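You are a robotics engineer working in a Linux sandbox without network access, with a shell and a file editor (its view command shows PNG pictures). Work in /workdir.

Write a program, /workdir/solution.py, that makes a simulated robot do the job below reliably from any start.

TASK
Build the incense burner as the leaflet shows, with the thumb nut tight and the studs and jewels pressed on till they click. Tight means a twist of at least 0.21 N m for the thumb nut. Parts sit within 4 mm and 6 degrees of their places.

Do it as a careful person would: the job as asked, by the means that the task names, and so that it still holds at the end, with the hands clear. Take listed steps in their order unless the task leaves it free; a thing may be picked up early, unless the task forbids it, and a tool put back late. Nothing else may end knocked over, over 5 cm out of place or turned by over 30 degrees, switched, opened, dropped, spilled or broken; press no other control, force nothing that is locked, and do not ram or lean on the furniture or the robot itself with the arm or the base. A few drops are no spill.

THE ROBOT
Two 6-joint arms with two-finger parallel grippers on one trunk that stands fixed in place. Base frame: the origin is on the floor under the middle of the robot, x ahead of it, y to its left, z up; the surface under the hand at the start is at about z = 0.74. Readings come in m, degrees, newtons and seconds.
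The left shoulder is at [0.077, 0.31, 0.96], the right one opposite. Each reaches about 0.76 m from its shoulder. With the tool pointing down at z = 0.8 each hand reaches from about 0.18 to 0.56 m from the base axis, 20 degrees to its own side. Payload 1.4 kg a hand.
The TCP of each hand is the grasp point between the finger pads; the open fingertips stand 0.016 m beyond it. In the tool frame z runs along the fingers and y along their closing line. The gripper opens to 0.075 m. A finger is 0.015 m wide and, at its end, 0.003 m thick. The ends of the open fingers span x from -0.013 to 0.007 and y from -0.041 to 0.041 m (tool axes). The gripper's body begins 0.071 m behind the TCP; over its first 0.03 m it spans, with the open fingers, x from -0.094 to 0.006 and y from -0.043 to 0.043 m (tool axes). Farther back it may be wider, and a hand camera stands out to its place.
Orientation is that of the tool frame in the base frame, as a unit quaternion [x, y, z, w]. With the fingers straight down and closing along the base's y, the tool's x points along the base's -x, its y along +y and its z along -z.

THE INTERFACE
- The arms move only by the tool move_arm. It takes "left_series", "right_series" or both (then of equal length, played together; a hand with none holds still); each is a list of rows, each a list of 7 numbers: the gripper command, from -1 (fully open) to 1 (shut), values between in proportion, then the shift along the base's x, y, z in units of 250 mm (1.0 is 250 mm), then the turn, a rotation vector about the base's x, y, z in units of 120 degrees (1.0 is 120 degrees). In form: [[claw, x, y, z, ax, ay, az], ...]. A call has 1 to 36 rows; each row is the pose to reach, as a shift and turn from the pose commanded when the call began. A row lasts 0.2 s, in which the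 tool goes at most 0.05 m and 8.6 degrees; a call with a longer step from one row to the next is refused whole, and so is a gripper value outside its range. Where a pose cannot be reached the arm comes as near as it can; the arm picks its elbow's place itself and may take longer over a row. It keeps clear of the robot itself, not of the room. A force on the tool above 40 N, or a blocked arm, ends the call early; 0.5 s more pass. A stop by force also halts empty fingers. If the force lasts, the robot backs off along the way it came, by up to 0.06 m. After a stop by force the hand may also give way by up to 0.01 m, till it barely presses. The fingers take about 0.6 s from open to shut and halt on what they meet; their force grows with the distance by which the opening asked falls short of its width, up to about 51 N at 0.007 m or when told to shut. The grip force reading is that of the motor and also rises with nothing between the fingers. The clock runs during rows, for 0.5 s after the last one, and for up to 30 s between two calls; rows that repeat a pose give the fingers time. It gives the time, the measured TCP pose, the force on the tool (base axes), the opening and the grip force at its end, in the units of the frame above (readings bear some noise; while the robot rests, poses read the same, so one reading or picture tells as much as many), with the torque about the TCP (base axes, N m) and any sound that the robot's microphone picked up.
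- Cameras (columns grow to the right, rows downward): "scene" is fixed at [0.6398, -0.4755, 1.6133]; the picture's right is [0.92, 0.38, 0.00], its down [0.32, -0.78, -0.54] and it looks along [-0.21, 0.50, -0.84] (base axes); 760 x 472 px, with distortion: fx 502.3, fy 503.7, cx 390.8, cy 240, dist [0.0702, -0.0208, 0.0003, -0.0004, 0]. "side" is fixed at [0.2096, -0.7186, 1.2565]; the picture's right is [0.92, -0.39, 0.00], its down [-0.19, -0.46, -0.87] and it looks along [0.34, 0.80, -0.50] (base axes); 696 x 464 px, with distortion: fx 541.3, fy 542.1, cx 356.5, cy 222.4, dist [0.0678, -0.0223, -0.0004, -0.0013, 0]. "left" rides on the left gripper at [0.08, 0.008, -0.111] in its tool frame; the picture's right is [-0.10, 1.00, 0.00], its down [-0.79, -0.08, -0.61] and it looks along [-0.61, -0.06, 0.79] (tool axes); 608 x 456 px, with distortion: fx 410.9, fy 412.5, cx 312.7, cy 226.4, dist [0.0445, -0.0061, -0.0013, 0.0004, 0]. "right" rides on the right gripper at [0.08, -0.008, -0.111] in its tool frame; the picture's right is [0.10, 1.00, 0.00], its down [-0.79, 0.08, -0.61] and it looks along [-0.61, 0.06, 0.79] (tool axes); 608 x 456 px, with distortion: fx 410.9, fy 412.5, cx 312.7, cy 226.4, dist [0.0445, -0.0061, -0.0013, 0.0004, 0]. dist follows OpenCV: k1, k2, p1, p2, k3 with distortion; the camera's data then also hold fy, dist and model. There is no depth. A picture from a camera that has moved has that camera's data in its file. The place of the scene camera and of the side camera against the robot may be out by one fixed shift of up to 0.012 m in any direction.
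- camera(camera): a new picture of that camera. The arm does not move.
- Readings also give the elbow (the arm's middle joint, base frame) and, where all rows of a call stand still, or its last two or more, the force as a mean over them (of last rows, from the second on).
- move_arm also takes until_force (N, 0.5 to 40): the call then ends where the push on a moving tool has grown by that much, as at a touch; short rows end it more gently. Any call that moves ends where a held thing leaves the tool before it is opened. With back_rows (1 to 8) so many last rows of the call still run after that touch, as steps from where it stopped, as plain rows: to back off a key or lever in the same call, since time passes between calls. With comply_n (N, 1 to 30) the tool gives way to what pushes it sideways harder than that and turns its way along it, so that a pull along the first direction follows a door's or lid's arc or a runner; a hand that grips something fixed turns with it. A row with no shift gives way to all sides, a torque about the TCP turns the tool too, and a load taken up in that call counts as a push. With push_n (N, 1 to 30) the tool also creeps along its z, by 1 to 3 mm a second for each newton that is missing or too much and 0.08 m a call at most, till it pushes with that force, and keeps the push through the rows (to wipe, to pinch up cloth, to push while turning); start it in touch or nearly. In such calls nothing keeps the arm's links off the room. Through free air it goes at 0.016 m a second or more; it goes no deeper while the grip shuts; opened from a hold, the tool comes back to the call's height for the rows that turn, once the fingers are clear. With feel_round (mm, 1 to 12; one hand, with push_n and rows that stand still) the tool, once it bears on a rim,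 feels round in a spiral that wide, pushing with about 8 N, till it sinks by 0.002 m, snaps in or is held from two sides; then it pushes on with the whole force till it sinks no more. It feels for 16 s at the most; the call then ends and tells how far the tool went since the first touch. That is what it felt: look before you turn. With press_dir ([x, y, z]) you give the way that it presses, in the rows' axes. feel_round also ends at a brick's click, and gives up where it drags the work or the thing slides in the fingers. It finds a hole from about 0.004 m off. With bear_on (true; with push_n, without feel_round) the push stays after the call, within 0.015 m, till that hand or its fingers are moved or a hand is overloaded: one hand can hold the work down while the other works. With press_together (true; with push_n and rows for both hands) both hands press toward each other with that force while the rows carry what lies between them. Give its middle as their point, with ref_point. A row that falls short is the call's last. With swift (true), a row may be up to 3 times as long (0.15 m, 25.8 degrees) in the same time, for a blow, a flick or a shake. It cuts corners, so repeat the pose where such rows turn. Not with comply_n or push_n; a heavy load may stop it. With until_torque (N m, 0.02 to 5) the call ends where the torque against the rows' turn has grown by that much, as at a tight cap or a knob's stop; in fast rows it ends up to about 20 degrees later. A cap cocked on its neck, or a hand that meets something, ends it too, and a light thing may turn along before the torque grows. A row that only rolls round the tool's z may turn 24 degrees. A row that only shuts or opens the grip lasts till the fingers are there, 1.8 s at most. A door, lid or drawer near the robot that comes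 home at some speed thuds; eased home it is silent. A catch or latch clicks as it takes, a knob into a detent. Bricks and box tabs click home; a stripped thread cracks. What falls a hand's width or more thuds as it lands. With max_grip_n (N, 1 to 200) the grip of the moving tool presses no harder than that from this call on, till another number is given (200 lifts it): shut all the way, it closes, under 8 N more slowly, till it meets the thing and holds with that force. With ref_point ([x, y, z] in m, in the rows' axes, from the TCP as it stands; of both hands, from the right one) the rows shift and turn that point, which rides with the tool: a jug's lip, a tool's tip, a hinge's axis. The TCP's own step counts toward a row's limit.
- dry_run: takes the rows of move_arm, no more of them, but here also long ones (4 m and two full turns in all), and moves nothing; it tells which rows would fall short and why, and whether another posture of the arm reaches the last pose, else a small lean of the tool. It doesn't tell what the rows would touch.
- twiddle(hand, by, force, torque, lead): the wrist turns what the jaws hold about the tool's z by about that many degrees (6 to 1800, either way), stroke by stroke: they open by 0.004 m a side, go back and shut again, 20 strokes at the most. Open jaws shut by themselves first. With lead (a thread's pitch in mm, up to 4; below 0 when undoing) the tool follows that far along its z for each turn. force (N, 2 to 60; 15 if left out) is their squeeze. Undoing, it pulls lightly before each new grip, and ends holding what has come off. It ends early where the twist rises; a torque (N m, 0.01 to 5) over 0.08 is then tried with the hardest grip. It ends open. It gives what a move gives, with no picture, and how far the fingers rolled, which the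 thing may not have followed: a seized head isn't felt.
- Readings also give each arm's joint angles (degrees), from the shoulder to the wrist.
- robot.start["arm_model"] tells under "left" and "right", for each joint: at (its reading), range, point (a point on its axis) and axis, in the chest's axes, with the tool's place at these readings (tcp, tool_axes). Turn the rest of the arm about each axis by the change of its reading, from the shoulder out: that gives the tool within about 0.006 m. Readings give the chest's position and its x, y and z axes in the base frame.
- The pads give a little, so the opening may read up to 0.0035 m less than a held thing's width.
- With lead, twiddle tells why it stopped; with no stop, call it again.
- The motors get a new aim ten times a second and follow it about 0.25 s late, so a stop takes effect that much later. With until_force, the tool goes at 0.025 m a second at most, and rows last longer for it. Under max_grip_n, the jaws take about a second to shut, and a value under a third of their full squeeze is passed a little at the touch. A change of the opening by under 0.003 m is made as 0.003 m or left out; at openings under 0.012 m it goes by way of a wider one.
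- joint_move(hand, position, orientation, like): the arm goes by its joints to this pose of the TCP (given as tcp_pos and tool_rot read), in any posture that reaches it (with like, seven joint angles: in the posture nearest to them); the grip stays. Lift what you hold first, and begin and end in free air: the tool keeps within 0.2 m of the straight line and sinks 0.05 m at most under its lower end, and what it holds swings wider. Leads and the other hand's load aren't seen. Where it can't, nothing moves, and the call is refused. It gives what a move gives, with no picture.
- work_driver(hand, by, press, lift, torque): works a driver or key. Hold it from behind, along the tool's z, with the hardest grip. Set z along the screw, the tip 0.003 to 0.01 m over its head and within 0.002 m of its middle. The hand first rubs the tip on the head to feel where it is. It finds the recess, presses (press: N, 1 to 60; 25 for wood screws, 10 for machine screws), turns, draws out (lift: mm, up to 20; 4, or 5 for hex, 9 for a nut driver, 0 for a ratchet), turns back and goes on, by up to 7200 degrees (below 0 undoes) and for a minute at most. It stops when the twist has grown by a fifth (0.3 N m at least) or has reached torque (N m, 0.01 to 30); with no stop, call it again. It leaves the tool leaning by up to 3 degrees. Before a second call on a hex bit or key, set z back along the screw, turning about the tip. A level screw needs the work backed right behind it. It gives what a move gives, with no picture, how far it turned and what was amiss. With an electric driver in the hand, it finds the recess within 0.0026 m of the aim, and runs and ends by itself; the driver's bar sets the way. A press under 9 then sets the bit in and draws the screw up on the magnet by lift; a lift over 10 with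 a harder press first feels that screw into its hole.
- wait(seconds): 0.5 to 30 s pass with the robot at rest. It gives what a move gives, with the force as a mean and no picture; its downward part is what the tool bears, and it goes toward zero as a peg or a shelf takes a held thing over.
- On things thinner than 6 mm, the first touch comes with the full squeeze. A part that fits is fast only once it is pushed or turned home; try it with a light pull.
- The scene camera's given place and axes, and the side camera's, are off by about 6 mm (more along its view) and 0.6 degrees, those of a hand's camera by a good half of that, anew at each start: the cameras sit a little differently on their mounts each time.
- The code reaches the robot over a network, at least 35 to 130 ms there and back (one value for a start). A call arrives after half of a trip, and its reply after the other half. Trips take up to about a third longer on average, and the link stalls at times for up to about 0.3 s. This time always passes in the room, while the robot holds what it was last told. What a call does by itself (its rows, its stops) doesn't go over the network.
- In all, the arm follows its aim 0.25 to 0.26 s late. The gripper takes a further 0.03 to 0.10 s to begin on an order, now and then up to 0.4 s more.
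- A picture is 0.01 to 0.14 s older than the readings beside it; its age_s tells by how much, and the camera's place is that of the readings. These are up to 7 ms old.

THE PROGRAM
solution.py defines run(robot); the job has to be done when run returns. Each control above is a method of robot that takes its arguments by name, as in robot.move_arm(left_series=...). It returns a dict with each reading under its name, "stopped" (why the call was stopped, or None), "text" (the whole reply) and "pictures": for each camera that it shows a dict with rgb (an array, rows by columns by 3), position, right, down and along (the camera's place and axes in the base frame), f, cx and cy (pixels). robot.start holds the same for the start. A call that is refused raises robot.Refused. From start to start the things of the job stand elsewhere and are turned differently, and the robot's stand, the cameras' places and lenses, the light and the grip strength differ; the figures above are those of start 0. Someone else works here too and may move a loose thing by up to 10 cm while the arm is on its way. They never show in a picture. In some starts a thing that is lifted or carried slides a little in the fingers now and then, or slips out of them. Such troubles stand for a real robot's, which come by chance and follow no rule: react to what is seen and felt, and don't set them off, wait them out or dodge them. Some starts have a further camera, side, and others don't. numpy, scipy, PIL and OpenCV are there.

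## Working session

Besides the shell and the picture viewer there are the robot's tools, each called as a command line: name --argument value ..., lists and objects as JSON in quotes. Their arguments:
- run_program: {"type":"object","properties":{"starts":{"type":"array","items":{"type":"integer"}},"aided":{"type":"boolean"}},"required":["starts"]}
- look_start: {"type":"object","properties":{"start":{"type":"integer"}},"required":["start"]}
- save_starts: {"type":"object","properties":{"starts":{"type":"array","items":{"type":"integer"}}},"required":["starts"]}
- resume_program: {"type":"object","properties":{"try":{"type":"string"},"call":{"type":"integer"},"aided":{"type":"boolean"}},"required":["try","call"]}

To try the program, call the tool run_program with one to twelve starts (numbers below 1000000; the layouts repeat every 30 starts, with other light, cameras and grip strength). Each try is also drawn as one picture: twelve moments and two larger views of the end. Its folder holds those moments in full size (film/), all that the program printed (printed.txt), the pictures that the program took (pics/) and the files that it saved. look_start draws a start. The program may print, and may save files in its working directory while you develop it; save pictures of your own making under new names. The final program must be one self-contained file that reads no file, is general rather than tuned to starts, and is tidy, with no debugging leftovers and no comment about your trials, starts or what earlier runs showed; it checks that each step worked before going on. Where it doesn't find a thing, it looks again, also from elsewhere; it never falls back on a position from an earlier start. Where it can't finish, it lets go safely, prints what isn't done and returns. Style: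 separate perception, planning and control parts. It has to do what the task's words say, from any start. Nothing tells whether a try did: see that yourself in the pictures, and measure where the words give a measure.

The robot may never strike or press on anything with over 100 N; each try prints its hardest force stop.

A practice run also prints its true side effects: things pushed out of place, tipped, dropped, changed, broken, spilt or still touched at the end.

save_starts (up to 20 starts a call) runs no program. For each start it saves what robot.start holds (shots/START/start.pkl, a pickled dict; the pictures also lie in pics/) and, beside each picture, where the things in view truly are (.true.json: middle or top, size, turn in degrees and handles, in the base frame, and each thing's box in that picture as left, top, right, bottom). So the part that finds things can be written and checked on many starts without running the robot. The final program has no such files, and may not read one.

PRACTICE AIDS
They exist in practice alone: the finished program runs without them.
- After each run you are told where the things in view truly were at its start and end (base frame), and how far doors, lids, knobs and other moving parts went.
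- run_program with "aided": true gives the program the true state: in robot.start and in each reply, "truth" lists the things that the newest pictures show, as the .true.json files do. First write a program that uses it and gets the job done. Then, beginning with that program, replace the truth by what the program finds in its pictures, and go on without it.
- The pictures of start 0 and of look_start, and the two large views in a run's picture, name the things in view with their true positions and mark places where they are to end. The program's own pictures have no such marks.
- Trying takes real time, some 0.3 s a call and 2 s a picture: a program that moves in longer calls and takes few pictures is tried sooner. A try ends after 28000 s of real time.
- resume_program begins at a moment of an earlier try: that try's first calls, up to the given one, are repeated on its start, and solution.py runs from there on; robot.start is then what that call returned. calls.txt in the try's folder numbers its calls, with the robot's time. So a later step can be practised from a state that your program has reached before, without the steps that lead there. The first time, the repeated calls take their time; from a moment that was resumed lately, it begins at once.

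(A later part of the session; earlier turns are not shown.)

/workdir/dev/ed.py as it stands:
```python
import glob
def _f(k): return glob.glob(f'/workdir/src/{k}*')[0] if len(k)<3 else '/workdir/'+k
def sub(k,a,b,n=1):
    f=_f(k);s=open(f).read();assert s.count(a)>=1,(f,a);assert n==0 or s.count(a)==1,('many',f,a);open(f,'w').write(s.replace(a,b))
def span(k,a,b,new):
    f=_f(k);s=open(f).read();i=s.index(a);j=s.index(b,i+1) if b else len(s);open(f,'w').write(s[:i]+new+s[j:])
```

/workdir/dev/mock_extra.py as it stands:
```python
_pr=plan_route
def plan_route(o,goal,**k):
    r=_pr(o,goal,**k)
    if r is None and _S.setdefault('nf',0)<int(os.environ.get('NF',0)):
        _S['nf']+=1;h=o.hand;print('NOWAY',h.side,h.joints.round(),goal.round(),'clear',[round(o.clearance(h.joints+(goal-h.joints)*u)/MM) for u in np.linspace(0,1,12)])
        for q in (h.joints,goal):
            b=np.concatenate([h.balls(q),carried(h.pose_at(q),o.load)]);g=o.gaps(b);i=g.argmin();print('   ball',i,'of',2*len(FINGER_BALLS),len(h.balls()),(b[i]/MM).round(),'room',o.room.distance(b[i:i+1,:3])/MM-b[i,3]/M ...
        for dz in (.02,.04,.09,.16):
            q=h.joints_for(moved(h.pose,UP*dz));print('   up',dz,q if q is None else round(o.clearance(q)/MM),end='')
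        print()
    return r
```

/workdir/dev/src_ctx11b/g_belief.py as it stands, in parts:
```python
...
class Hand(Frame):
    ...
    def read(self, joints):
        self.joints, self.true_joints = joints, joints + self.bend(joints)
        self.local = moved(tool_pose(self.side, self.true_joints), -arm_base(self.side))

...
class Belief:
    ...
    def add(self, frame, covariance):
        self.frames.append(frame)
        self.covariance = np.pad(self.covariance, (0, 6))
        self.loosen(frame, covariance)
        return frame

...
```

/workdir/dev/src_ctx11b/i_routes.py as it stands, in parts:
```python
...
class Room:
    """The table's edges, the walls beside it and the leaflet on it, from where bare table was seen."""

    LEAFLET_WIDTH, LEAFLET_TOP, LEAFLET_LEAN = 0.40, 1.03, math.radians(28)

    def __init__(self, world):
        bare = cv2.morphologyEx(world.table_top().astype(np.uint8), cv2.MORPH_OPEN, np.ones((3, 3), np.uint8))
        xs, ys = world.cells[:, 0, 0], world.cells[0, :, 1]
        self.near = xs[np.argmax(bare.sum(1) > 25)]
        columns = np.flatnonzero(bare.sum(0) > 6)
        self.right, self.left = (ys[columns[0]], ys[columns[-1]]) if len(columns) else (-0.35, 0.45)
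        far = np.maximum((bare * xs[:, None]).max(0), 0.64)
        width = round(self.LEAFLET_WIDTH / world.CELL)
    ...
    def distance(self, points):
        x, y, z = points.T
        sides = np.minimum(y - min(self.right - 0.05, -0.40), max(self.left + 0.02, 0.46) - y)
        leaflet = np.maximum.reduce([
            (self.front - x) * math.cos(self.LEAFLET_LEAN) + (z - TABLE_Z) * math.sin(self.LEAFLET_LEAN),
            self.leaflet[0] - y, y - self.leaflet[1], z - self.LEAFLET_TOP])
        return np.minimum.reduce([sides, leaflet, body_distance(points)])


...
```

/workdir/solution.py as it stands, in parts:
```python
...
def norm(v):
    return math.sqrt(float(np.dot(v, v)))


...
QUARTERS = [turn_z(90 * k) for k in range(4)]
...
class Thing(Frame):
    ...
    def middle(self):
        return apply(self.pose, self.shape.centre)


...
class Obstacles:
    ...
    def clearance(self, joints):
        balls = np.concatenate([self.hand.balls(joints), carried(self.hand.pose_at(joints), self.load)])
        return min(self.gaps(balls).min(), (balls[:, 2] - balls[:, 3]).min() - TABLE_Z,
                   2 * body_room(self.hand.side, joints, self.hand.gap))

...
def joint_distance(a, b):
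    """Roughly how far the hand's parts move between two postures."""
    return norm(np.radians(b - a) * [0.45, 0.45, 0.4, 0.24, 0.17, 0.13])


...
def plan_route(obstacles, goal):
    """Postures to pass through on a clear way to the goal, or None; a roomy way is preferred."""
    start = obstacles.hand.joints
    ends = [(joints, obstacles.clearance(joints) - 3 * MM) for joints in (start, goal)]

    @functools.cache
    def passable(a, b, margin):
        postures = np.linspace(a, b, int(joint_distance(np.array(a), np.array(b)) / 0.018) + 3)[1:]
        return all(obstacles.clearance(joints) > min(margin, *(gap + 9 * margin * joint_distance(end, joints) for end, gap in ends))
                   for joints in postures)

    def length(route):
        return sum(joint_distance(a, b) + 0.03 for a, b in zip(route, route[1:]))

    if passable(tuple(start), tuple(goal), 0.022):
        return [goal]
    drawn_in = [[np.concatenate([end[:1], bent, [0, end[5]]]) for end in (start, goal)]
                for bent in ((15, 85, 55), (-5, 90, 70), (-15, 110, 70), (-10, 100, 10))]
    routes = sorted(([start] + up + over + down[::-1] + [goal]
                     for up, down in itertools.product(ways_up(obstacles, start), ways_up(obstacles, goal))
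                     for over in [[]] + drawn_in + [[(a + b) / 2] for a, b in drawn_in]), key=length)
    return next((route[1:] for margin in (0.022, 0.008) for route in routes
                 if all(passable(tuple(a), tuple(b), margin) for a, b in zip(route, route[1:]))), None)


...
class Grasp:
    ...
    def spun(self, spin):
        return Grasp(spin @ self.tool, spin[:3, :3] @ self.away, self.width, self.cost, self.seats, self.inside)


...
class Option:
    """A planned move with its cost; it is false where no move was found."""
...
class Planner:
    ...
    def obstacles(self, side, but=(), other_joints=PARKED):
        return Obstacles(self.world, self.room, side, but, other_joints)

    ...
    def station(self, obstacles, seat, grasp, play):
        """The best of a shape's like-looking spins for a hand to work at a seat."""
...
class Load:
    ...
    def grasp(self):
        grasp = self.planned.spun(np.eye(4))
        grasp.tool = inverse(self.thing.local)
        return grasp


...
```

```bash
cd /workdir; cat src/j_plans.py; sed -n 40,80p dev/mock.py
```

```text
# =============================================================================
# Planning: grasps, seats, and ways to bring a part to its seat
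# =============================================================================

HOVER = 35 * MM
STRAINED = 6.0  # the cost from which a move is better made another way
FINGER_CORNERS = FINGER_OUTLINE[[0, 1, 3]] * [1, 0, 1]


class Grasp:
    """A way to hold a part: the tool's pose in the part's frame, and the side from which the hand comes."""

    def __init__(self, tool, away, width, cost, seats, inside):
        self.tool, self.away, self.width, self.cost, self.seats, self.inside = tool, away, width, cost, seats, inside

    def opened(self, play):
        return min(self.width + (-play if self.inside else play), FULL_GAP)

    def spun(self, spin):
        return Grasp(spin @ self.tool, spin[:3, :3] @ self.away, self.width, self.cost, self.seats, self.inside)


def grasps(width, floor, tilts, place=np.eye(4), spins=(0,), cost=0.0, seats=True, inside=False):
    """Grasps on the z axis of `place`, fingertips at `floor`; `tilts` are the least, the best and the most."""
    found = []
    for spin, tilt in itertools.product(spins, range(tilts[0], tilts[2] + 1, 5)):
        attitude = tool_attitude(spin, tilt) @ shift(*-PAD)
        tool = place @ shift(z=floor * MM - apply(attitude, FINGER_CORNERS)[:, 2].min()) @ attitude
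        found.append(Grasp(tool, place[:3, 2], width * MM, cost + ((tilt - tilts[1]) / 25) ** 2, seats, inside))
    return found


def all_round(width, height):
    """Grasps from every side on the diameter at that height, for a part that has fallen over."""
    attitudes = {tilt: tool_attitude(0, tilt) for tilt in range(-165, 195, 5)}
    return [Grasp(at_mm(0, 0, height) @ attitude @ shift(*-PAD) @ at_mm(0, 0, -back), -attitude[:3, 2], width * MM,
                  abs(tilt - 15) / 40 + back / 3, False, False) for tilt, attitude in attitudes.items() for back in (0, 3)]


BODY_WALL = at_mm(0, 38.5, 89.6) @ turn_x(-6.4)
GRASPS = {
    'foot': grasps(11.8, 123, (0, 15, 45)) + grasps(5.8, 154, (0, 15, 45), cost=3.0),
    'stud': grasps(13.8, 2.7, (15, 25, 35)) + grasps(4.4, 3.8, (-40, 5, 90), turn_y(180), seats=False),
    'jewel': grasps(15.8, 2.5, (0, 10, 30)) + grasps(15.8, 2.5, (-25, 10, 50), cost=0.1, seats=False),
    'band': grasps(37.6, 2, (-35, -5, 50)),
    'bead': grasps(47.6, 9, (-35, -5, 50)),
    'neck': grasps(55.4, 11, (-35, -5, 50)),
    'capital': grasps(47, 12.5, (-25, 0, 50)),
    'washer': grasps(25.8, 1.2, (-25, 0, 50)),
    'nut': grasps(28.4, 5.5, (0, 0, 0)) + grasps(28.4, 4, (5, 5, 50), seats=False),
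    'body': (grasps(7.7, -20, (5, 15, 25), BODY_WALL, (0, 180))
             + grasps(7.7, -20, (30, 15, 55), BODY_WALL, (0, 180), seats=False)),
    'liner': (grasps(41, 17, (10, 20, 45), inside=True)
              + grasps(30.4, -6, (0, 20, 60), at_mm(-38, 0, 35.5), cost=1.0, seats=False)),
    'grate': grasps(12.6, 9, (5, 20, 50)),
    'lid': grasps(17.4, 34, (0, 15, 55), spins=range(0, 90, 15)),
}
RESCUE_GRASPS = {
    'stud': all_round(13.8, 3.7), 'jewel': all_round(15.8, 4), 'band': all_round(37.6, 5), 'bead': all_round(47.6, 16),
    'neck': all_round(26, 4) + all_round(55.4, 19), 'capital': all_round(47, 18), 'liner': all_round(53, 12),
    'nut': all_round(28.4, 10.5) + grasps(17.8, -4.3, (-20, 5, 30), turn_y(180), seats=False),
    'body': all_round(67, 10) + grasps(7.7, -14, (55, 15, 70), BODY_WALL, (0, 180), seats=False),
    'grate': all_round(12.6, 15) + all_round(42, 1), 'lid': all_round(17.4, 41) + all_round(52, 4),
}


class Seat:
    """Where a part belongs on another thing or, with no base, on the table.

    The part is brought to `rise` above it, meets its peg or hole at `gate` above it,
    has `play` to either side once it is on, and is pushed on with `force` at the most.
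    """

    STEEPEST_PUSH = 16  # from the vertical; a flatter push would slide the foot

    def __init__(self, name, base, local, rise, gate=0.0, play=0.0, force=0.0, spins=None):
        self.name, self.base, self.local = name, base, local
        self.rise, self.gate, self.play, self.force = rise, gate, play, force
        self.spins = spins or spins_of(SHAPES[name])

    @property
    def pose(self):
        return self.local if self.base is None else self.base.pose @ self.local

    @property
    def away(self):
        return UP if self.base is None else self.pose[:3, 2]

    def push(self, force):
        return -force * (turn_z(heading(self.away)) @ turn_y(min(angle_between(self.away, UP), self.STEEPEST_PUSH)))[:3, 2]

    def error(self, thing):
        """How a thing is off the seat, as a twist in the seat's axes."""
        return twist_between(np.eye(4), thing.shape.alike(inverse(self.pose) @ thing.pose, np.eye(4)))


class Option:
    """A planned move with its cost; it is false where no move was found."""

    def __init__(self, cost=math.inf, **details):
        self.cost = cost
        self.__dict__.update(details)

    def __bool__(self):
        return bool(self.cost < math.inf)

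    def then(self, cost, **details):
        return Option(**{**self.__dict__, **details, 'cost': self.cost + cost})


def cheapest(options):
    return min(options, key=lambda option: option.cost, default=Option())


def cheapest_after(options, extra_cost):
    """The cheapest option once a further, dearly computed cost is added."""
    best = Option()
    for option in sorted(options, key=lambda o: o.cost):
        if option.cost >= best.cost:
            break
        best = cheapest([best, option.then(extra_cost(option))])
    return best


def pick_rise(thing):
    return 60 * MM if thing.name == 'foot' else HOVER


def spins_of(shape):
    return [turn_z(angle) for angle in range(0, 360, shape.period or 15)]


def along_pads(tool, direction):
    return unit(direction - tool[:3, 1] * (direction @ tool[:3, 1]))


def gap_cost(gap):
    return math.inf if gap < 1.5 * MM else (max(0.0, 7 - gap / MM) / 3) ** 2 + (max(0.0, 16 - gap / MM) / 16) ** 2


class Planner:
    def __init__(self, world, room):
        self.world, self.room = world, room
        self.random = np.random.default_rng(0)
        self.unrest = 0.0  # chance costs, so that what has failed is not done the same way again

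    def obstacles(self, side, but=(), other_joints=PARKED):
        return Obstacles(self.world, self.room, side, but, other_joints)

    def posture_cost(self, side, *tools):
        hand = self.world.hands[side]
        to_model, cost = inverse(hand.stand), 0.0
        for tool in tools:
            joints = solve_joints(side, to_model @ tool, -10)
            if joints is None:
                return math.inf
            joints = joints - hand.offsets
            margins = np.minimum(joints - JOINT_LOW, JOINT_HIGH - joints)
            if margins.min() < 3:
                return math.inf
            cost = max(cost, ((np.maximum([15, 15, 30, 18, 20, 20] - margins, 0) / 13) ** 2).sum()
                       + (joints[4] / 60) ** 2 + (joints[5] / 110) ** 2)
        return cost

    def line_of_sight(self, side, tool):
        """Balls from the hand's camera to its fingertips."""
        points = np.linspace(self.world.cameras[side].local[:3, 3], PAD, 16)[:-1]
        return carried(tool, np.column_stack([points, np.linspace(1, 5, len(points)) * MM]))

    def crowding_cost(self, obstacles, seat, tool, lift, gap, width):
        """What it costs that things, or the robot's body, are near the hand on its way along `lift` and as it pushes."""
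        hand, joints, push = obstacles.hand, obstacles.hand.joints_for(tool), seat.push(seat.force)
        balls = hand.balls(joints, gap)
        balls[FINGERS:, 3] += 6 * MM
        if seat.base is None:
            balls = np.concatenate([balls, hand.balls(joints, width)[:FINGERS], self.line_of_sight(hand.side, tool)])
        if (balls[:, 2] - balls[:, 3]).min() < TABLE_Z - 0.8 * MM:
            return math.inf
        heights = np.linspace(5 * MM, norm(lift), 2 + int(norm(lift) / 0.025))
        swept = np.concatenate([balls + np.append(unit(lift) * height, 0) for height in heights])
        aims = [hand.joints_for(moved(tool, lift))] + [leaning(hand.side, joints, share * push) for share in (0, 0.5, 1)]
        return gap_cost(obstacles.gaps(swept).min()) + gap_cost(min(body_room(hand.side, aim, gap) for aim in aims) / 2)

    def station(self, obstacles, seat, grasp, play):
        """The best of a shape's like-looking spins for a hand to work at a seat."""
        options, pose, away = [], seat.pose, seat.away
        for spin in seat.spins:
            tool = pose @ spin @ grasp.tool
            lift = along_pads(tool, away) * seat.rise
            cost = self.posture_cost(obstacles.hand.side, tool, moved(tool, lift)) + (tool[:3, 1] @ away / 0.6) ** 2
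            options.append(Option(cost + self.unrest * self.random.random(), spin=spin, tool=tool, lift=lift))
        gaps = grasp.opened(play), grasp.width
        return cheapest_after(options, lambda o: self.crowding_cost(obstacles, seat, o.tool, o.lift, *gaps))

    def picks(self, thing, pose=None):
        """All ways to take a thing from the table, where it is or where it might be put."""
        lying = Seat(thing.name, None, thing.pose if pose is None else pose, pick_rise(thing))
        rescues = RESCUE_GRASPS.get(thing.name, []) if lying.pose[2, 2] < 0.9 else []

        def feasible(choice):
            for side in SIDES:
                obstacles, whim = self.obstacles(side, [thing]), self.unrest ** 2 * self.random.random()
                for grasp in choice:
                    station = self.station(obstacles, lying, grasp, 14 * MM)
                    if station:
                        yield Option(station.cost + grasp.cost + whim, thing=thing, side=side, grasp=grasp.spun(station.spin))
        usual = list(feasible(GRASPS[thing.name]))
        return usual if cheapest(usual).cost < 2 * STRAINED else usual + list(feasible(rescues))

    def can_take(self, thing, side, grasp):
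        hand = self.world.hands[side]
        joints = hand.joints_for(thing.pose @ grasp.tool, -2)
        return joints is not None and self.obstacles(side, [thing]).gaps(hand.balls(joints)).min() > -2 * MM

    def setting(self, thing, side, grasp, seat):
        if seat.base is not None and not grasp.seats:
            return Option()
        return self.station(self.obstacles(side, self.world.riders(thing)), seat, grasp, 8 * MM)

    def carry(self, picks, seat):
        """The best way for one hand to take a thing and set it on a seat."""
        return cheapest_after(picks, lambda p: self.setting(p.thing, p.side, p.grasp, seat).cost).then(0, seat=seat)

    def meeting(self, thing, side, held, seat, samples=2500):
        """Where one hand can pass a thing to the other, so that this one can set it on the seat."""
        taker, pairs = OTHER[side], []
        for grasp in GRASPS[thing.name]:
            if grasp.width == held.width < 20 * MM:  # too small a hold for four fingers
                continue
            cost = grasp.cost + self.setting(thing, taker, grasp, seat).cost
            for spun in map(grasp.spun, spins_of(thing.shape)) if cost < math.inf else ():
                relative = inverse(held.tool) @ spun.tool
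                gap = ball_gaps(carried(relative, hand_balls(spun.width, ARM_GUARD)),
                                hand_balls(held.opened(3 * MM), ARM_GUARD)).min()
                pairs.append(Option(cost + gap_cost(gap + 2 * MM) + 0.5 * relative[1, 1] ** 2, grasp=spun))
        least = cheapest(pairs).cost
        pairs = [pair for pair in pairs if pair.cost < least + 1.2]
        options, to_part = [], inverse(held.tool)
        low = [self.room.near + 0.06, -0.2, 0.80, 10, 20, -115]
        high = [0.52, 0.2, 1.05, 110, 100, 115]
        for x, y, z, inward, tilt, roll in self.random.uniform(low, high, (samples if pairs else 0, 6)):
            giving = shift(x, y, z) @ tool_attitude(-inward * SIDES[side], tilt) @ turn_z(roll)
            cost = self.posture_cost(side, giving, moved(giving, (giving @ to_part)[:3, :3] @ held.away * HOVER))
            for pair in self.random.choice(pairs, 4) if cost < 2.5 else ():
                pose = giving @ to_part
                taking, lift = pose @ pair.grasp.tool, pose[:3, :3] @ pair.grasp.away * HOVER
                options.append(pair.then(cost + self.posture_cost(taker, taking, moved(taking, lift)) + 7 * (z - 0.8),
                                         giving=giving, taking=taking, lift=lift))
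        around = {each: self.obstacles(each, [thing]) for each in SIDES}

        def crowding(option):
            stops = [(side, option.giving), (side, moved(option.giving, -option.lift)),
                     (taker, option.taking), (taker, moved(option.taking, option.lift))]
            return gap_cost(min(around[each].clearance_at(tool) for each, tool in stops) - 12 * MM)
        return cheapest_after(options, crowding)

    def pass_over(self, picks, seat):
        """The best way to take a thing with one hand and set it on a seat with the other."""
        firsts = [cheapest(p for p in picks if p.side == side and p.grasp.away[2] < 0) for side in SIDES]
        best = cheapest_after(firsts, lambda p: self.meeting(p.thing, p.side, p.grasp, seat, 600).cost)
        return best.then(0, seat=seat)

    def free_spots(self, thing, sides, keep_clear=(), wanted=5):
        """Clear places on the table that are handy for these arms."""
        radius = thing.shape.radius
        spots = np.array([cell for cell in self.world.cells[::2, ::2].reshape(-1, 3)
                          if self.room.holds(cell[0], cell[1], radius + 0.02)])
        taken = np.concatenate([cloud_balls(t.shape, t.pose) for t in [*self.world.things, *keep_clear] if t is not thing])
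        gaps = ball_gaps(np.column_stack([spots * [1, 1, 0], np.full(len(spots), radius)]), taken * [1, 1, 0, 0])
        costs = (np.maximum(0.06 - gaps, 0) / 0.03) ** 2 + 1e3 * (gaps < 0.025)
        for side in sides:
            costs += ((np.linalg.norm((spots - arm_base(side))[:, :2], axis=1) - 0.36) / 0.1) ** 2
        costs += 2 * np.linalg.norm(spots - thing.middle, axis=1) + (np.maximum(0.32 - spots[:, 0], 0) / 0.05) ** 2
        chosen = []
        for index in np.argsort(costs)[:np.count_nonzero(costs < 1e3)]:
            if len(chosen) < wanted and all(norm(spots[index] - other) > 0.05 for other in chosen):
                chosen.append(spots[index])
        return [spot * [1, 1, 0] for spot in chosen]

    def table_seats(self, thing, spots):
        yaws = range(0, thing.shape.period or 1, 30)
        return [Seat(thing.name, None, moved(resting(thing.shape, USUAL_TILTS.get(thing.name, (0,))[0], yaw), spot), HOVER)
                for spot in spots for yaw in yaws]

    def makeshift(self, thing, side, grasp, spots):
        """The best way to let a thing go just over the table, hanging as nearly right way up as it can."""
        options, usual = [], USUAL_TILTS.get(thing.name, (0,))[0]
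        for spot, tilt in itertools.product(spots, (-35, -25, -10, 10, 25, 40, 45, 50)):
            attitude = tool_attitude(heading(spot - arm_base(side)), tilt)
            pose, balls = attitude @ inverse(grasp.tool), carried(attitude, hand_balls(grasp.width))
            lowest = min(apply(pose, thing.shape.cloud)[:, 2].min(), (balls[:, 2] - balls[:, 3]).min() - MM)
            seat = Seat(thing.name, None, moved(pose, spot + UP * (TABLE_Z - lowest)), HOVER, spins=[np.eye(4)])
            options.append(Option(abs(angle_between(pose[:3, 2], UP) - usual) / 6, seat=seat))
        return cheapest_after(options, lambda o: self.setting(thing, side, grasp, o.seat).cost)

    def righting(self, thing, picks):
        """The pick with which one move can turn a fallen thing farthest toward its usual lie."""
        spots = {side: self.free_spots(thing, [side], wanted=2) for side in SIDES}
        return cheapest_after(picks, lambda p: self.makeshift(thing, p.side, p.grasp, spots[p.side]).cost)

    def straight(self, picks, seat):
        return self.carry(picks, seat) or self.pass_over(picks, seat)

    def relay(self, thing, picks, seat):
        """The best way to put a thing down where it can then be taken to its seat."""
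        options = []
        for sides in (['left'], ['right'], SIDES):
            for stop in self.table_seats(thing, self.free_spots(thing, sides, wanted=3)):
                options.append(self.straight(picks, stop))
        return cheapest_after(options, lambda o: self.straight(self.picks(thing, o.seat.pose), seat).cost)

    def reaches(self, seat):
        """Whether either hand could work at a seat without strain; one that faces the robot is too poorly seen."""
        return seat.away[0] > -0.4 and any(
            grasp.cost + self.station(self.obstacles(side), seat, grasp, 8 * MM).cost < STRAINED
            for side in SIDES for grasp in GRASPS[seat.name] if grasp.seats)

    def viewpoint(self, point, sides):
        """Where one of these hands has a near view of a point."""
        options = []
        for side, turn, tilt, distance in itertools.product(sides, (-50, -25, 0, 25, 50), (0, 15, 30, 45), (0.11, 0.18)):
            azimuth = heading(point - arm_base(side)) + turn
            tool = shift(*point) @ tool_attitude(azimuth, tilt) @ shift(0.46 * distance - 0.03, 0, -distance)
            cost = self.posture_cost(side, tool) + 10 * distance + (tilt / 40) ** 2 + self.unrest * self.random.random()
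            options.append(Option(cost, side=side, tool=tool))
        return cheapest_after(options, lambda o: gap_cost(self.obstacles(o.side).clearance_at(o.tool) - 0.02))

    def site(self, foot, hemmed_in):
        """Where the foot is handy for both arms, with the loose parts that lie in the way there."""
        others = list(filter(self.world.is_loose, self.world.things))
        clouds = [apply(t.pose, t.shape.cloud) for t in others]
        half, nut = foot.shape.high[0], at_mm(0, 0, 180) @ GRASPS['nut'][0].tool
        options = []
        for x, y in self.world.cells[..., :2].reshape(-1, 2):
            reaches = {side: norm((arm_base(side) - [x, y, 0])[:2]) for side in SIDES}
            nearer = min(reaches, key=reaches.get)
            if reaches[nearer] < 0.44 and self.room.holds(x, y, half + 0.015):
                pose = shift(x, y, TABLE_Z)
                gaps = [np.abs(cloud[:, :2] - [x, y]).max(1).min() - half for cloud in clouds]
                in_the_way = [t for t, gap in zip(others, gaps) if gap < (0.02 if t.name in GRASPS else 0.012)]
                if all(t.name in GRASPS for t in in_the_way) and all(
                        gap > 0.06 for t, gap in zip(others, gaps) if t in hemmed_in):
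                    cost = 0.6 * self.posture_cost(nearer, pose @ turn_z(heading(pose[:3, 3] - arm_base(nearer))) @ nut)
                    cost += (max(0.0, reaches[OTHER[nearer]] - 0.42) / 0.07) ** 2 + 0.5 * len(in_the_way)
                    cost += sum(max(0.0, 0.04 - gap) for gap in gaps if gap > 0.02) / 0.08 + 2 * max(0.0, -y)
                    cost += (max(0.0, 0.385 - x) / 0.025) ** 2
                    options.append(Option(cost, pose=pose, in_the_way=in_the_way))
        return cheapest(options)


    name=path.split('/')[-3];_LOG=open('/tmp/mock/%s.txt'%name,'w',buffering=1);t0=time.process_time()
    m=Mock();job=m.job=restore(path,_Robot(m))[0];A=job.skills.arms
    A.free_lead={s:np.zeros(6) for s in SIDES};A.push={s:np.zeros(3) for s in SIDES};A.aim=dict(A.read);A.commanded=dict(A.aim)
    job.__dict__.setdefault('reworks',collections.Counter());job.__dict__.setdefault('hemmed_in',set());job.__dict__.setdefault('doubted',set());job.__dict__.setdefault('latest',None);job.world.__dict__.setdefault('last_seen',{});job.__dict__.setdefault('nut_tight',False);job.skills.__dict__.setdefault('foot_astray',False)
    if 'prepare' in globals(): prepare(job)
    try: job.build();res='ok'
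    except Setback as e: res='FAIL %s'%e
    except Exception: res=traceback.format_exc()[-600:]
    L=open('/tmp/mock/%s.txt'%name).read().split('\n')
    print(name,res,'calls',_S['call'],'cpu %.0f'%(time.process_time()-t0),'moves',sum('## move' in l for l in L),dict(collections.Counter(l.split('SETBACK')[1][:50] for l in L if 'SETBACK' in l and 'torque' not in l)),flush=True)
```

```bash
cd /workdir; ls -d runs/03[3-6]_*/cp/00[34]* | wc -l; python - <<'E'
import glob,re
best={}
for p in sorted(glob.glob('runs/0[34]*_start*/cp/00[34]*')):
    run=p.split('/')[1];s=int(run.split('start')[1])
    if int(run[:3])>=33 and p==sorted(glob.glob('runs/'+run+'/cp/*'))[0]: best[s%30]=p
print(len(best),sorted(best));open('dev/cps.txt','w').write('\n'.join(best[k] for k in sorted(best))+'\n')
E
cat dev/cps.txt | tr '\n' ' '; ls dev/mock_extra.py; time python dev/mock.py 'runs/043_start227/cp/003*'
```

```text
46
30 [0, 1, 2, 3, 4, 5, 6, 7, 8, 9, 10, 11, 12, 13, 14, 15, 16, 17, 18, 19, 20, 21, 22, 23, 24, 25, 26, 27, 28, 29]
runs/036_start210/cp/0037_stud_t85.4.pkl runs/036_start211/cp/0037_stud_t78.4.pkl runs/040_start212/cp/0037_stud_t82.3.pkl runs/040_start213/cp/0037_stud_t81.0.pkl runs/040_start214/cp/0037_stud_t80.4.pkl runs/040_start215/cp/0037_stud_t84.0.pkl runs/040_start216/cp/0037_stud_t81.8.pkl runs/040_start217/cp/0037_stud_t80.3.pkl runs/040_start218/cp/0037_stud_t86.8.pkl runs/040_start219/cp/0037_stud_t76.7.pkl runs/040_start220/cp/0037_stud_t75.1.pkl runs/040_start221/cp/0037_stud_t77.7.pkl runs/043_start222/cp/0037_stud_t79.3.pkl runs/043_start223/cp/0037_stud_t76.4.pkl runs/043_start224/cp/0037_stud_t88.8.pkl runs/043_start225/cp/0037_stud_t80.9.pkl runs/043_start226/cp/0037_stud_t82.8.pkl runs/043_start227/cp/0037_stud_t82.1.pkl runs/043_start228/cp/0037_stud_t82.1.pkl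 runs/043_start229/cp/0037_stud_t90.7.pkl runs/043_start230/cp/0037_stud_t78.3.pkl runs/043_start231/cp/0037_stud_t80.2.pkl runs/043_start232/cp/0037_stud_t81.2.pkl runs/036_start203/cp/0037_stud_t84.1.pkl runs/036_start204/cp/0037_stud_t73.8.pkl runs/036_start205/cp/0037_stud_t79.8.pkl runs/036_start206/cp/0037_stud_t81.9.pkl runs/036_start207/cp/0037_stud_t83.2.pkl runs/036_start208/cp/0037_stud_t80.1.pkl runs/036_start209/cp/0037_stud_t78.3.pkl dev/mock_extra.py
043_start227 ok calls 614 cpu 38 moves 29 {}
real	0m38.647s
user	0m38.261s
sys	0m0.194s
```

```bash
cd /workdir; cat dev/mock_extra.py; cp -r src dev/src_ctx12a; cat > dev/mockall.sh <<'E'
#!/bin/sh
cd /workdir; OMP_NUM_THREADS=1 OPENBLAS_NUM_THREADS=1 xargs -P2 -n1 python dev/mock.py < dev/cps.txt > $1 2>&1
E
chmod +x dev/mockall.sh; (dev/mockall.sh dev/mock_before.txt; sort dev/mock_before.txt)
```

```text
_pr=plan_route
def plan_route(o,goal,**k):
    r=_pr(o,goal,**k)
    if r is None and _S.setdefault('nf',0)<int(os.environ.get('NF',0)):
        _S['nf']+=1;h=o.hand;print('NOWAY',h.side,h.joints.round(),goal.round(),'clear',[round(o.clearance(h.joints+(goal-h.joints)*u)/MM) for u in np.linspace(0,1,12)])
        for q in (h.joints,goal):
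            b=np.concatenate([h.balls(q),carried(h.pose_at(q),o.load)]);g=o.gaps(b);i=g.argmin();print('   ball',i,'of',2*len(FINGER_BALLS),len(h.balls()),(b[i]/MM).round(),'room',o.room.distance(b[i:i+1,:3])/MM-b[i,3]/MM,'arm',ball_gaps(b[i:i+1],o.other_arm)/MM)
        for dz in (.02,.04,.09,.16):
            q=h.joints_for(moved(h.pose,UP*dz));print('   up',dz,q if q is None else round(o.clearance(q)/MM),end='')
        print()
    return r
036_start203 ok calls 567 cpu 35 moves 26 {}
036_start204 ok calls 549 cpu 25 moves 25 {}
036_start205 ok calls 552 cpu 24 moves 25 {}
036_start206 ok calls 560 cpu 23 moves 26 {}
036_start207 ok calls 535 cpu 26 moves 24 {}
036_start208 ok calls 536 cpu 27 moves 24 {}
036_start209 ok calls 548 cpu 22 moves 25 {}
036_start210 ok calls 527 cpu 27 moves 23 {}
036_start211 ok calls 566 cpu 37 moves 26 {}
040_start212 ok calls 550 cpu 28 moves 25 {}
040_start213 ok calls 559 cpu 38 moves 25 {}
040_start214 ok calls 543 cpu 28 moves 25 {}
040_start215 ok calls 570 cpu 46 moves 26 {}
040_start216 ok calls 565 cpu 31 moves 25 {}
040_start217 ok calls 533 cpu 24 moves 23 {}
040_start218 ok calls 567 cpu 48 moves 25 {}
040_start219 ok calls 526 cpu 27 moves 24 {}
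040_start220 ok calls 546 cpu 27 moves 25 {}
040_start221 ok calls 576 cpu 36 moves 28 {}
043_start222 ok calls 527 cpu 29 moves 23 {}
043_start223 ok calls 527 cpu 27 moves 23 {}
043_start224 ok calls 500 cpu 24 moves 22 {}
043_start225 ok calls 567 cpu 32 moves 27 {}
043_start226 ok calls 511 cpu 25 moves 22 {}
043_start227 ok calls 614 cpu 37 moves 29 {}
043_start228 ok calls 565 cpu 32 moves 25 {}
043_start229 ok calls 551 cpu 26 moves 25 {}
043_start230 ok calls 564 cpu 27 moves 26 {}
043_start231 ok calls 584 cpu 49 moves 27 {}
043_start232 ok calls 584 cpu 32 moves 28 {}
```

```bash
cd /workdir; PYTHONPATH=dev python - <<'E'
from ed import *
sub('i','''    """The table's edges, the walls beside it and the leaflet on it, from where bare table was seen."""

    LEAFLET_WIDTH, LEAFLET_TOP, LEAFLET_LEAN = 0.40, 1.03, math.radians(28)
''','''    """The table's edges, the wall and the shelf beside it and the leaflet on it, from where bare table was seen."""

    LEAFLET_WIDTH, LEAFLET_TOP, LEAFLET_LEAN = 0.40, 1.03, math.radians(28)
    WALL_GUARD, SHELF_SETBACK = 0.012, 0.26
''')
sub('i','''        sides = np.minimum(y - min(self.right - 0.05, -0.40), max(self.left + 0.02, 0.46) - y)
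''','''        wall = max(self.left, 0.44) - self.WALL_GUARD - y
        beside = y - min(self.right, -0.34)
        shelf = np.clip(self.near + self.SHELF_SETBACK - x, beside, beside + 0.06)
''')
sub('i','[sides, leaflet, body','[wall, shelf, leaflet, body')
E
dev/mockall.sh dev/mock_after.txt; join <(sort dev/mock_before.txt | cut -d' ' -f1,2,8) <(sort dev/mock_after.txt | cut -d' ' -f1,2,8-)
```

```text
036_start203 ok 26 ok 26 {}
036_start204 ok 25 ok 25 {}
036_start205 ok 25 ok 25 {}
036_start206 ok 26 ok 26 {}
036_start207 ok 24 ok 24 {}
036_start208 ok 24 ok 24 {}
036_start209 ok 25 ok 25 {}
036_start210 ok 23 ok 23 {}
036_start211 ok 26 ok 26 {}
040_start212 ok 25 ok 25 {}
040_start213 ok 25 ok 25 {}
040_start214 ok 25 ok 25 {}
040_start215 ok 26 ok 27 {}
040_start216 ok 25 ok 25 {}
040_start217 ok 23 ok 23 {}
040_start218 ok 25 ok 25 {}
040_start219 ok 24 ok 24 {}
040_start220 ok 25 ok 25 {}
040_start221 ok 28 ok 28 {}
043_start222 ok 23 ok 23 {}
043_start223 ok 23 ok 23 {}
043_start224 ok 22 ok 22 {}
043_start225 ok 27 ok 27 {}
043_start226 ok 22 ok 22 {}
043_start227 ok 29 ok 29 {}
043_start228 ok 25 ok 25 {}
043_start229 ok 25 ok 25 {}
043_start230 ok 26 ok 26 {}
043_start231 ok 27 ok 26 {}
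043_start232 ok 28 ok 28 {}
```

```bash
cd /workdir; cat src/*.py > /tmp/final.py; python - <<'E'
import ast,re,collections
s=open('/tmp/final.py').read();t=ast.parse(s)
words=collections.Counter(re.findall(r'[A-Za-z_]\w*',s))
defs=set()
for n in ast.walk(t):
    if isinstance(n,(ast.FunctionDef,ast.ClassDef)): defs.add(n.name)
    if isinstance(n,ast.Name) and isinstance(n.ctx,ast.Store): defs.add(n.id)
    if isinstance(n,ast.Attribute) and isinstance(n.ctx,ast.Store): defs.add(n.attr)
    if isinstance(n,ast.alias): defs.add((n.asname or n.name).split('.')[0])
loads={n.id for n in ast.walk(t) if isinstance(n,ast.Name) and isinstance(n.ctx,ast.Load)}|{n.attr for n in ast.walk(t) if isinstance(n,ast.Attribute) and isinstance(n.ctx,ast.Load)}
print('never loaded',sorted(defs-loads))
for f in ast.walk(t):
    if isinstance(f,ast.FunctionDef):
        l={n.id for n in ast.walk(f) if isinstance(n,ast.Name) and isinstance(n.ctx,ast.Load)}
        st={n.id for n in ast.walk(f) if isinstance(n,ast.Name) and isinstance(n.ctx,ast.Store)}|{a.arg for a in f.args.args}
        u=st-l-{'self','_'}
        if u: print(f.name,f.lineno,u)
import builtins
allstore=defs|{a.arg for n in ast.walk(t) if isinstance(n,ast.arguments) for a in n.args+n.kwonlyargs+[x for x in (n.vararg,n.kwarg) if x]}|{n.name for n in ast.walk(t) if isinstance(n,ast.ExceptHandler)}
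print('undefined',{n.id for n in ast.walk(t) if isinstance(n,ast.Name)}-allstore-set(dir(builtins)))
print(max(map(len,s.split('\n'))),sum(len(l)>125 for l in s.split('\n')))
E
grep -n '#' /tmp/final.py | grep -v '^[0-9]*:# ====' | cut -c1-200; grep -n 'print(\|open(\|pickle\|truth' /tmp/final.py; sed -n 1,40p /tmp/final.py
```

```text
never loaded ['_', '__bool__']
undefined set()
132 4
23:# Geometry
147:# The kit's shapes
393:# The robot's model
400:ARM_GUARD = 38 * MM  # the robot keeps its arms this far apart, all but the fingers
401:BODY_GUARD = 18 * MM  # and this far from its body
403:# Joints: base turn, shoulder, elbow, wrist pitch, wrist yaw, wrist roll.
410:JOINT_STIFFNESS = np.array([80.0, 80, 80, 10, 10, 10])  # N m per radian of the motors
411:JOINT_SAG = np.array([0.04, 0.04, 0.06, 0.5, 0.8, 0.5])  # degrees per N m behind the encoders
413:# What a hand's camera sees of one finger's outline; y counts from the pad.
512:# The hand as balls (x, y, z, radius): one finger, then its rail, racks, motor, and camera on its stalk.
556:# Perception: pictures and outline fitting
811:# Perception: finding parts on the table
816:# Where each material lies in (log red/green, log blue/green), counted from the table's colour.
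826:# How a part may lie: the angle of its axis from the vertical; the later ones only after a fall.
987:# Perception: where everything is, as one Kalman filter over a tree of frames
1495:# Planning: clearance and routes
1641:# Planning: grasps, seats, and ways to bring a part to its seat
1645:STRAINED = 6.0  # the cost from which a move is better made another way
1713:    STEEPEST_PUSH = 16  # from the vertical; a flatter push would slide the foot
1784:        self.unrest = 0.0  # chance costs, so that what has failed is not done the same way again
1867:            if grasp.width == held.width < 20 * MM:  # too small a hold for four fingers
1991:# Control: the arms
2165:# Control: looking, picking, passing and laying down
2168:# Postures of the left arm from which its camera sees its half of the table; the right arm's are their mirror images.
2194:        self.ways_out = {}  # for a hand that is at work: the way it came, from what posture, and with what gap
2483:# Control: fitting a part on its seat
2864:# The job
3095:            except Exception as setback:  # a computation that fails is one more setback
1587:def way_into_the_open(obstacles, joints, margin):
1606:    escape = way_into_the_open(obstacles, joints, margin)
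3118:        print('The incense burner is built.', *(f'One {thing.name} has not clicked.' for thing in job.unclicked()))
3120:        print(f'The incense burner is not finished from this step of the leaflet on: {setback}.')
"""Builds the incense burner of the leaflet with two arms.

Sections: geometry, the kit's shapes, the robot's model, perception, planning,
control, and the steps of the job. Lengths are metres and angles degrees,
except in the shape tables (millimetres) and in twists (radians).
"""
import collections
import contextlib
import functools
import itertools
import math
import os
import re

os.environ.setdefault('OPENBLAS_NUM_THREADS', '1')

import cv2
import numpy as np

cv2.setNumThreads(1)

# =============================================================================
# Geometry
# =============================================================================

MM = 0.001
TABLE_Z = 0.74
UP = np.array([0.0, 0.0, 1.0])


def norm(v):
    return math.sqrt(float(np.dot(v, v)))


def unit(v):
    v = np.asarray(v, float)
    return v / np.maximum(np.linalg.norm(v, axis=-1, keepdims=True), 1e-12)


def wrap(angle, period=360.0):
```

```bash
cd /workdir; cat src/n_job.py
```

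```text
# =============================================================================
# The job
# =============================================================================

ROD_TOP, THREAD_TOP = 143.5, 164


class Step:
    """A line of the leaflet: parts of one kind go to these places on another part. Lengths are millimetres."""

    def __init__(self, name, base, places, rise, gate, play, force=0, fitting=Fitting):
        self.name, self.base, self.places, self.fitting = name, base, places, fitting
        self.measures = rise * MM, gate * MM, play * MM, force

    def guides(self, world):
        """What a part has to be in line with: the part that it goes on and, if it lies loose there, the foot too."""
        return world.named(self.base) + [world.foot] * (self.fitting is Placing)

    def seats(self, world):
        base = world.named(self.base)[0]
        to_middle = np.mean([(guide.pose - base.pose)[:2, 3] for guide in self.guides(world)], 0) @ base.pose[:2, :2]
        return [Seat(self.name, base, shift(*to_middle) @ place, *self.measures) for place in self.places]


def on_rod(name, height, top=ROD_TOP, force=0, fitting=Fitting):
    return Step(name, 'foot', [at_mm(0, 0, height)], THREAD_TOP + 14 - height, top - height, 0.5, force, fitting)


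CAPITAL, NUT = on_rod('capital', 119.7, ROD_TOP, 22), on_rod('nut', 151.7, THREAD_TOP, 22, ScrewFitting)
LEAFLET = [
    Step('stud', 'foot', [q @ STUD_SEAT for q in QUARTERS], 25, 9.9, 0.3, 32, StudFitting),
    Step('jewel', 'foot', [q @ JEWEL_SEAT for q in QUARTERS], 22, 6.4, 0.3, 32, JewelFitting),
    on_rod('band', 44), on_rod('bead', 54), on_rod('band', 86), on_rod('neck', 96), CAPITAL,
    on_rod('washer', 145.7, THREAD_TOP), NUT,
    Step('body', 'capital', [at_mm(0, 0, 10)], 50, 16, 1.2),
    Step('liner', 'body', [at_mm(0, 0, 56.3)], 58, 8, 5.5, fitting=Placing),
    Step('grate', 'liner', [at_mm(0, 0, 3.6)], 55, 25, 3.6, fitting=Placing),
    Step('lid', 'liner', [at_mm(0, 0, 30)], 29, 6.1, 2.5, fitting=Placing),
]


class Job:
    MOVES_PER_CHORE = 30
    MOST_REWORKS = 4
    MOST_ASIDE, MOST_ASKEW = 2.3 * MM, math.radians(2.7)

    def __init__(self, robot):
        self.skills = Skills(robot)
        self.world, self.planner = self.skills.world, self.skills.planner
        self.site, self.nut_tight, self.reworks = None, False, collections.Counter()
        self.latest, self.hemmed_in, self.doubted = None, set(), set()

    def picks(self, thing):
        return [pick for pick in self.planner.picks(thing) if pick.side in self.skills.free_sides()]

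    def bring(self, side, seats):
        """Gets a held part into a hand that reaches one of the seats; gives that hand, the seat and the setting."""
        skills, planner = self.skills, self.planner
        load = skills.loads[side]
        setting = cheapest(planner.setting(load.thing, side, load.grasp, seat).then(0, seat=seat) for seat in seats)
        if setting:
            return setting.then(0, side=side)
        meeting = cheapest(planner.meeting(load.thing, side, load.grasp, seat) for seat in seats[:4] if load.tries < 5)
        if not meeting:
            return Option()
        skills.pass_over(side, meeting)
        load = skills.loads[OTHER[side]]
        return cheapest(planner.setting(load.thing, OTHER[side], load.grasp, seat).then(0, seat=seat, side=OTHER[side])
                        for seat in seats)

    def put_aside(self, side, seats=()):
        load, planner = self.skills.loads[side], self.planner
        keep_clear = [] if self.site is None else [Thing(self.world.foot.shape, self.site)]
        if load.thing is self.world.foot:
            spots = [self.site[:3, 3] * [1, 1, 0]]
            seats = seats or planner.table_seats(load.thing, spots)[:1]
        else:
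            spots = planner.free_spots(load.thing, [side], keep_clear)
        setting = self.bring(side, seats) or self.bring(side, planner.table_seats(load.thing, spots))
        if not setting:
            stop = planner.makeshift(load.thing, side, load.grasp, spots)
            setting = stop and self.bring(side, [stop.seat])
            self.world.fallen.add(load.thing.name)
        if not setting:
            raise Setback(f'there is no room to put the {load.thing.name} down')
        self.skills.lay_down(setting.side, setting)

    def move(self, option, what):
        if not option:
            raise Setback(f'the {what} cannot be taken')
        self.skills.pick(option.side, option.thing, option.grasp)
        if option.seat.base is None:
            self.put_aside(option.side, [option.seat])

    def clear_away(self, thing, *keep_clear):
        planner, picks = self.planner, self.picks(thing)
        spots = planner.free_spots(thing, [cheapest(picks).side], keep_clear, 3) if picks else []
        option = cheapest(planner.carry(picks, seat) for seat in planner.table_seats(thing, spots))
        if not option:
            self.hemmed_in.add(thing)
        self.move(option, thing.name)

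    def make_room(self, thing):
        """Moves away whatever lies nearest to a part that no hand gets at."""
        self.hemmed_in.add(thing)
        gaps = {other: norm((other.middle - thing.middle)[:2]) - other.shape.size for other in self.world.things
                if other.parent is None and other.name in GRASPS and other not in self.hemmed_in}
        if min(gaps.values(), default=math.inf) > 0.15:
            raise Setback(f'no hand gets at the {thing.name}')
        nearest = min(gaps, key=gaps.get)
        if nearest is self.world.foot:
            self.place_foot()
        else:
            self.clear_away(nearest, Thing(nearest.shape, nearest.pose), Thing(self.world.foot.shape, shift(*thing.middle)))

    def place_foot(self, spins=None):
        """Stands the foot where both arms can work on it, once the parts that lie there are out of the way."""
        planner, foot = self.planner, self.world.foot
        site = planner.site(foot, self.hemmed_in)
        if not site:
            self.hemmed_in.clear()
            raise Setback('there is no room for the foot')
        self.site = site.pose
        for thing in site.in_the_way:
            self.clear_away(thing, Thing(foot.shape, site.pose))
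        seat = Seat('foot', None, foot.shape.alike(site.pose, foot.pose), 2 * HOVER, spins=spins)
        self.move(planner.carry(self.picks(foot), seat), 'foot')

    def turn_foot(self, seats):
        foot = self.world.foot
        standing, spins = foot.local, []
        for spin in QUARTERS[1:]:
            foot.local = standing @ spin
            spins += [spin] if any(map(self.planner.reaches, seats)) else []
        foot.local = standing
        self.place_foot(spins)

    def fetch(self, name, seats):
        """Takes up a part; where no way is found, or the ways keep failing, looks anew and then makes room."""
        planner = self.planner
        things = [thing for thing in self.world.named(name) if self.world.is_loose(thing)]
        if not things:
            return self.skills.search(name, seats if name in self.world.fallen else ())
        thing, picks = min(((thing, self.picks(thing)) for thing in things), key=lambda entry: cheapest(entry[1]).cost)
        option = cheapest(planner.straight(picks, seat) for seat in seats)
        if option.cost > 2 * STRAINED:
            option = cheapest([option, planner.relay(thing, picks, seats[0]).then(-STRAINED / 2)])
        option = option or planner.righting(thing, picks).then(0, seat=seats[0])
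        if option and planner.unrest * planner.random.random() < 2.8:
            return self.move(option, name)
        self.doubted ^= {name}
        if name not in self.doubted:
            return self.make_room(thing)
        self.skills.lose(thing)
        return self.skills.search(name)

    def advance(self, step, seats):
        """Makes the next move toward filling one of the seats."""
        skills, self.latest = self.skills, step
        for side, load in list(skills.loads.items()):
            if load.thing.name != step.name or load.tries >= step.fitting.TRIES_PER_GRIP:
                self.put_aside(side)
        if self.site is None or (step.base == 'foot' and norm((self.world.foot.pose - self.site)[:3, 3]) > 0.03):
            self.place_foot()
        handy = list(filter(self.planner.reaches, seats))
        if not handy and len(step.places) > 1:
            return self.turn_foot(seats)
        if not skills.loads:
            self.fetch(step.name, handy or seats)
        for side in list(skills.loads):
            setting = self.bring(side, handy or seats)
            if not setting:
                return self.put_aside(side)
            step.fitting(skills, setting.side, setting.seat, setting).run()
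        return None

    def occupant(self, seat):
        return next((thing for thing in self.world.named(seat.name)
                     if thing.parent is seat.base and norm(seat.error(thing)[:3]) < 15 * MM), None)

    def unclicked(self):
        return [thing for step in LEAFLET if issubclass(step.fitting, PressFitting) for thing in self.world.named(step.name)
                if thing.parent is self.world.foot and thing not in self.world.clicked]

    def rework(self, kind, seat):
        self.reworks[self.occupant(seat)] += 1
        kind(self.skills, self.occupant(seat), seat).run()

    def tighten(self, seat):
        Tightening(self.skills, self.occupant(seat), seat).run()
        self.nut_tight = True

    def sits_amiss(self, thing, step, seat):
        error = seat.error(thing)
        aside = max(norm((thing.pose - guide.pose)[:2, 3]) for guide in step.guides(self.world))
        return (max(aside, abs(error[2])) > self.MOST_ASIDE * (1 + 0.1 * self.reworks[thing])
                or norm(error[3:]) > self.MOST_ASKEW)

    def chores(self):
        """Yields what is still to be done, in the leaflet's order: words for it, a method and its arguments."""
        for step in LEAFLET:
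            seats = step.seats(self.world)
            for seat, thing in zip(seats, map(self.occupant, seats)):
                if thing is not None and self.reworks[thing] < self.MOST_REWORKS:
                    if thing in self.unclicked():
                        yield f'press a {step.name} home', self.rework, (Pressing, seat)
                    elif step is self.latest and step.base != 'foot' and self.sits_amiss(thing, step, seat):
                        yield f'set the {step.name} right', self.rework, (Lifting, seat)
            empty = [seat for seat in seats if self.occupant(seat) is None]
            if empty:
                yield f'fit {len(empty)} more {step.name}', self.advance, (step, empty)
            if step is NUT:
                if not self.nut_tight:
                    yield 'tighten the nut', self.tighten, seats
                seat, = CAPITAL.seats(self.world)
                capital = self.occupant(seat)
                if (abs(seat.error(capital)[5]) > self.MOST_ASKEW and self.world.riders(capital) == [capital]
                        and self.reworks[capital] < self.MOST_REWORKS):
                    yield 'square up the capital', self.rework, (Squaring, seat)

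    def build(self):
        """Works through the chores; after a setback it clears up and goes about the chore another way."""
        moves, setbacks, trouble = collections.Counter(), collections.Counter(), 'it takes too many moves'
        for words in iter(lambda: next(self.chores(), [None])[0], None):
            if moves[words] == self.MOVES_PER_CHORE:
                raise Setback(f'could not {words}: {trouble}')
            self.planner.unrest = min(0.1 * moves[words] + 0.4 * setbacks[words], 4.0)
            moves[words] += 1
            try:
                self.skills.recover()
                for _, method, arguments in itertools.islice(self.chores(), 1):
                    method(*arguments)
            except Exception as setback:  # a computation that fails is one more setback
                setbacks[words] += 1
                trouble = setback

    def withdraw(self):
        """Puts down whatever is still held, and takes the hands clear of the work."""
        for _ in range(5):
            try:
                self.skills.recover()
                for side in list(self.skills.loads):
                    self.put_aside(side)
                for side in SIDES:
                    self.skills.park(side)
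                return
            except Setback:
                self.planner.unrest += 0.4


def run(robot):
    job = Job(robot)
    try:
        job.skills.survey()
        job.build()
        print('The incense burner is built.', *(f'One {thing.name} has not clicked.' for thing in job.unclicked()))
    except Setback as setback:
        print(f'The incense burner is not finished from this step of the leaflet on: {setback}.')
    job.withdraw()
```

```bash
cd /workdir; awk 'length>125{print FILENAME": "$0}' src/*.py
```

```text
src/h_world.py:             top |= (np.linalg.norm(self.cells[..., :2] - thing.middle[:2], axis=-1) < thing.shape.radius) & (thing.evidence > 4)
src/i_routes.py:         return all(obstacles.clearance(joints) > min(margin, *(gap + 9 * margin * joint_distance(end, joints) for end, gap in ends))
src/j_plans.py:                         yield Option(station.cost + grasp.cost + whim, thing=thing, side=side, grasp=grasp.spun(station.spin))
src/l_skills.py:         points = [self.lost_at + 0.08 * quarter[:3, 0] for quarter in QUARTERS] + list(world.cells[6::14, 4::18].reshape(-1, 3))
```

```bash
cd /workdir; PYTHONPATH=dev python - <<'E'
from ed import *
sub('h','''            top |= (np.linalg.norm(self.cells[..., :2] - thing.middle[:2], axis=-1) < thing.shape.radius) & (thing.evidence > 4)
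''','''            if thing.evidence > 4:
                top |= np.linalg.norm(self.cells[..., :2] - thing.middle[:2], axis=-1) < thing.shape.radius
''')
sub('i','''    @functools.cache
    def passable''','''    def room_needed(joints, margin):
        return min(margin, *(gap + 9 * margin * joint_distance(end, joints) for end, gap in ends))

    @functools.cache
    def passable''')
sub('i','''        return all(obstacles.clearance(joints) > min(margin, *(gap + 9 * margin * joint_distance(end, joints) for end, gap in ends))
                   for joints in postures)
''','''        return all(obstacles.clearance(joints) > room_needed(joints, margin) for joints in postures)
''')
sub('j','''                        yield Option(station.cost + grasp.cost + whim, thing=thing, side=side, grasp=grasp.spun(station.spin))
''','''                        cost = station.cost + grasp.cost + whim
                        yield Option(cost, thing=thing, side=side, grasp=grasp.spun(station.spin))
''')
sub('l','''        points = [self.lost_at + 0.08 * quarter[:3, 0] for quarter in QUARTERS] + list(world.cells[6::14, 4::18].reshape(-1, 3))
''','''        points = [self.lost_at + 0.08 * quarter[:3, 0] for quarter in QUARTERS]
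        points += list(world.cells[6::14, 4::18].reshape(-1, 3))
''')
E
python dev/mock.py 'runs/043_start231/cp/003*'; cat src/*.py > solution.py; python -m py_compile solution.py && tail -12 solution.py; cp -r src dev/src_ctx12b
```

```text
043_start231 ok calls 569 cpu 41 moves 26 {}
                self.planner.unrest += 0.4


def run(robot):
    job = Job(robot)
    try:
        job.skills.survey()
        job.build()
        print('The incense burner is built.', *(f'One {thing.name} has not clicked.' for thing in job.unclicked()))
    except Setback as setback:
        print(f'The incense burner is not finished from this step of the leaflet on: {setback}.')
    job.withdraw()
```

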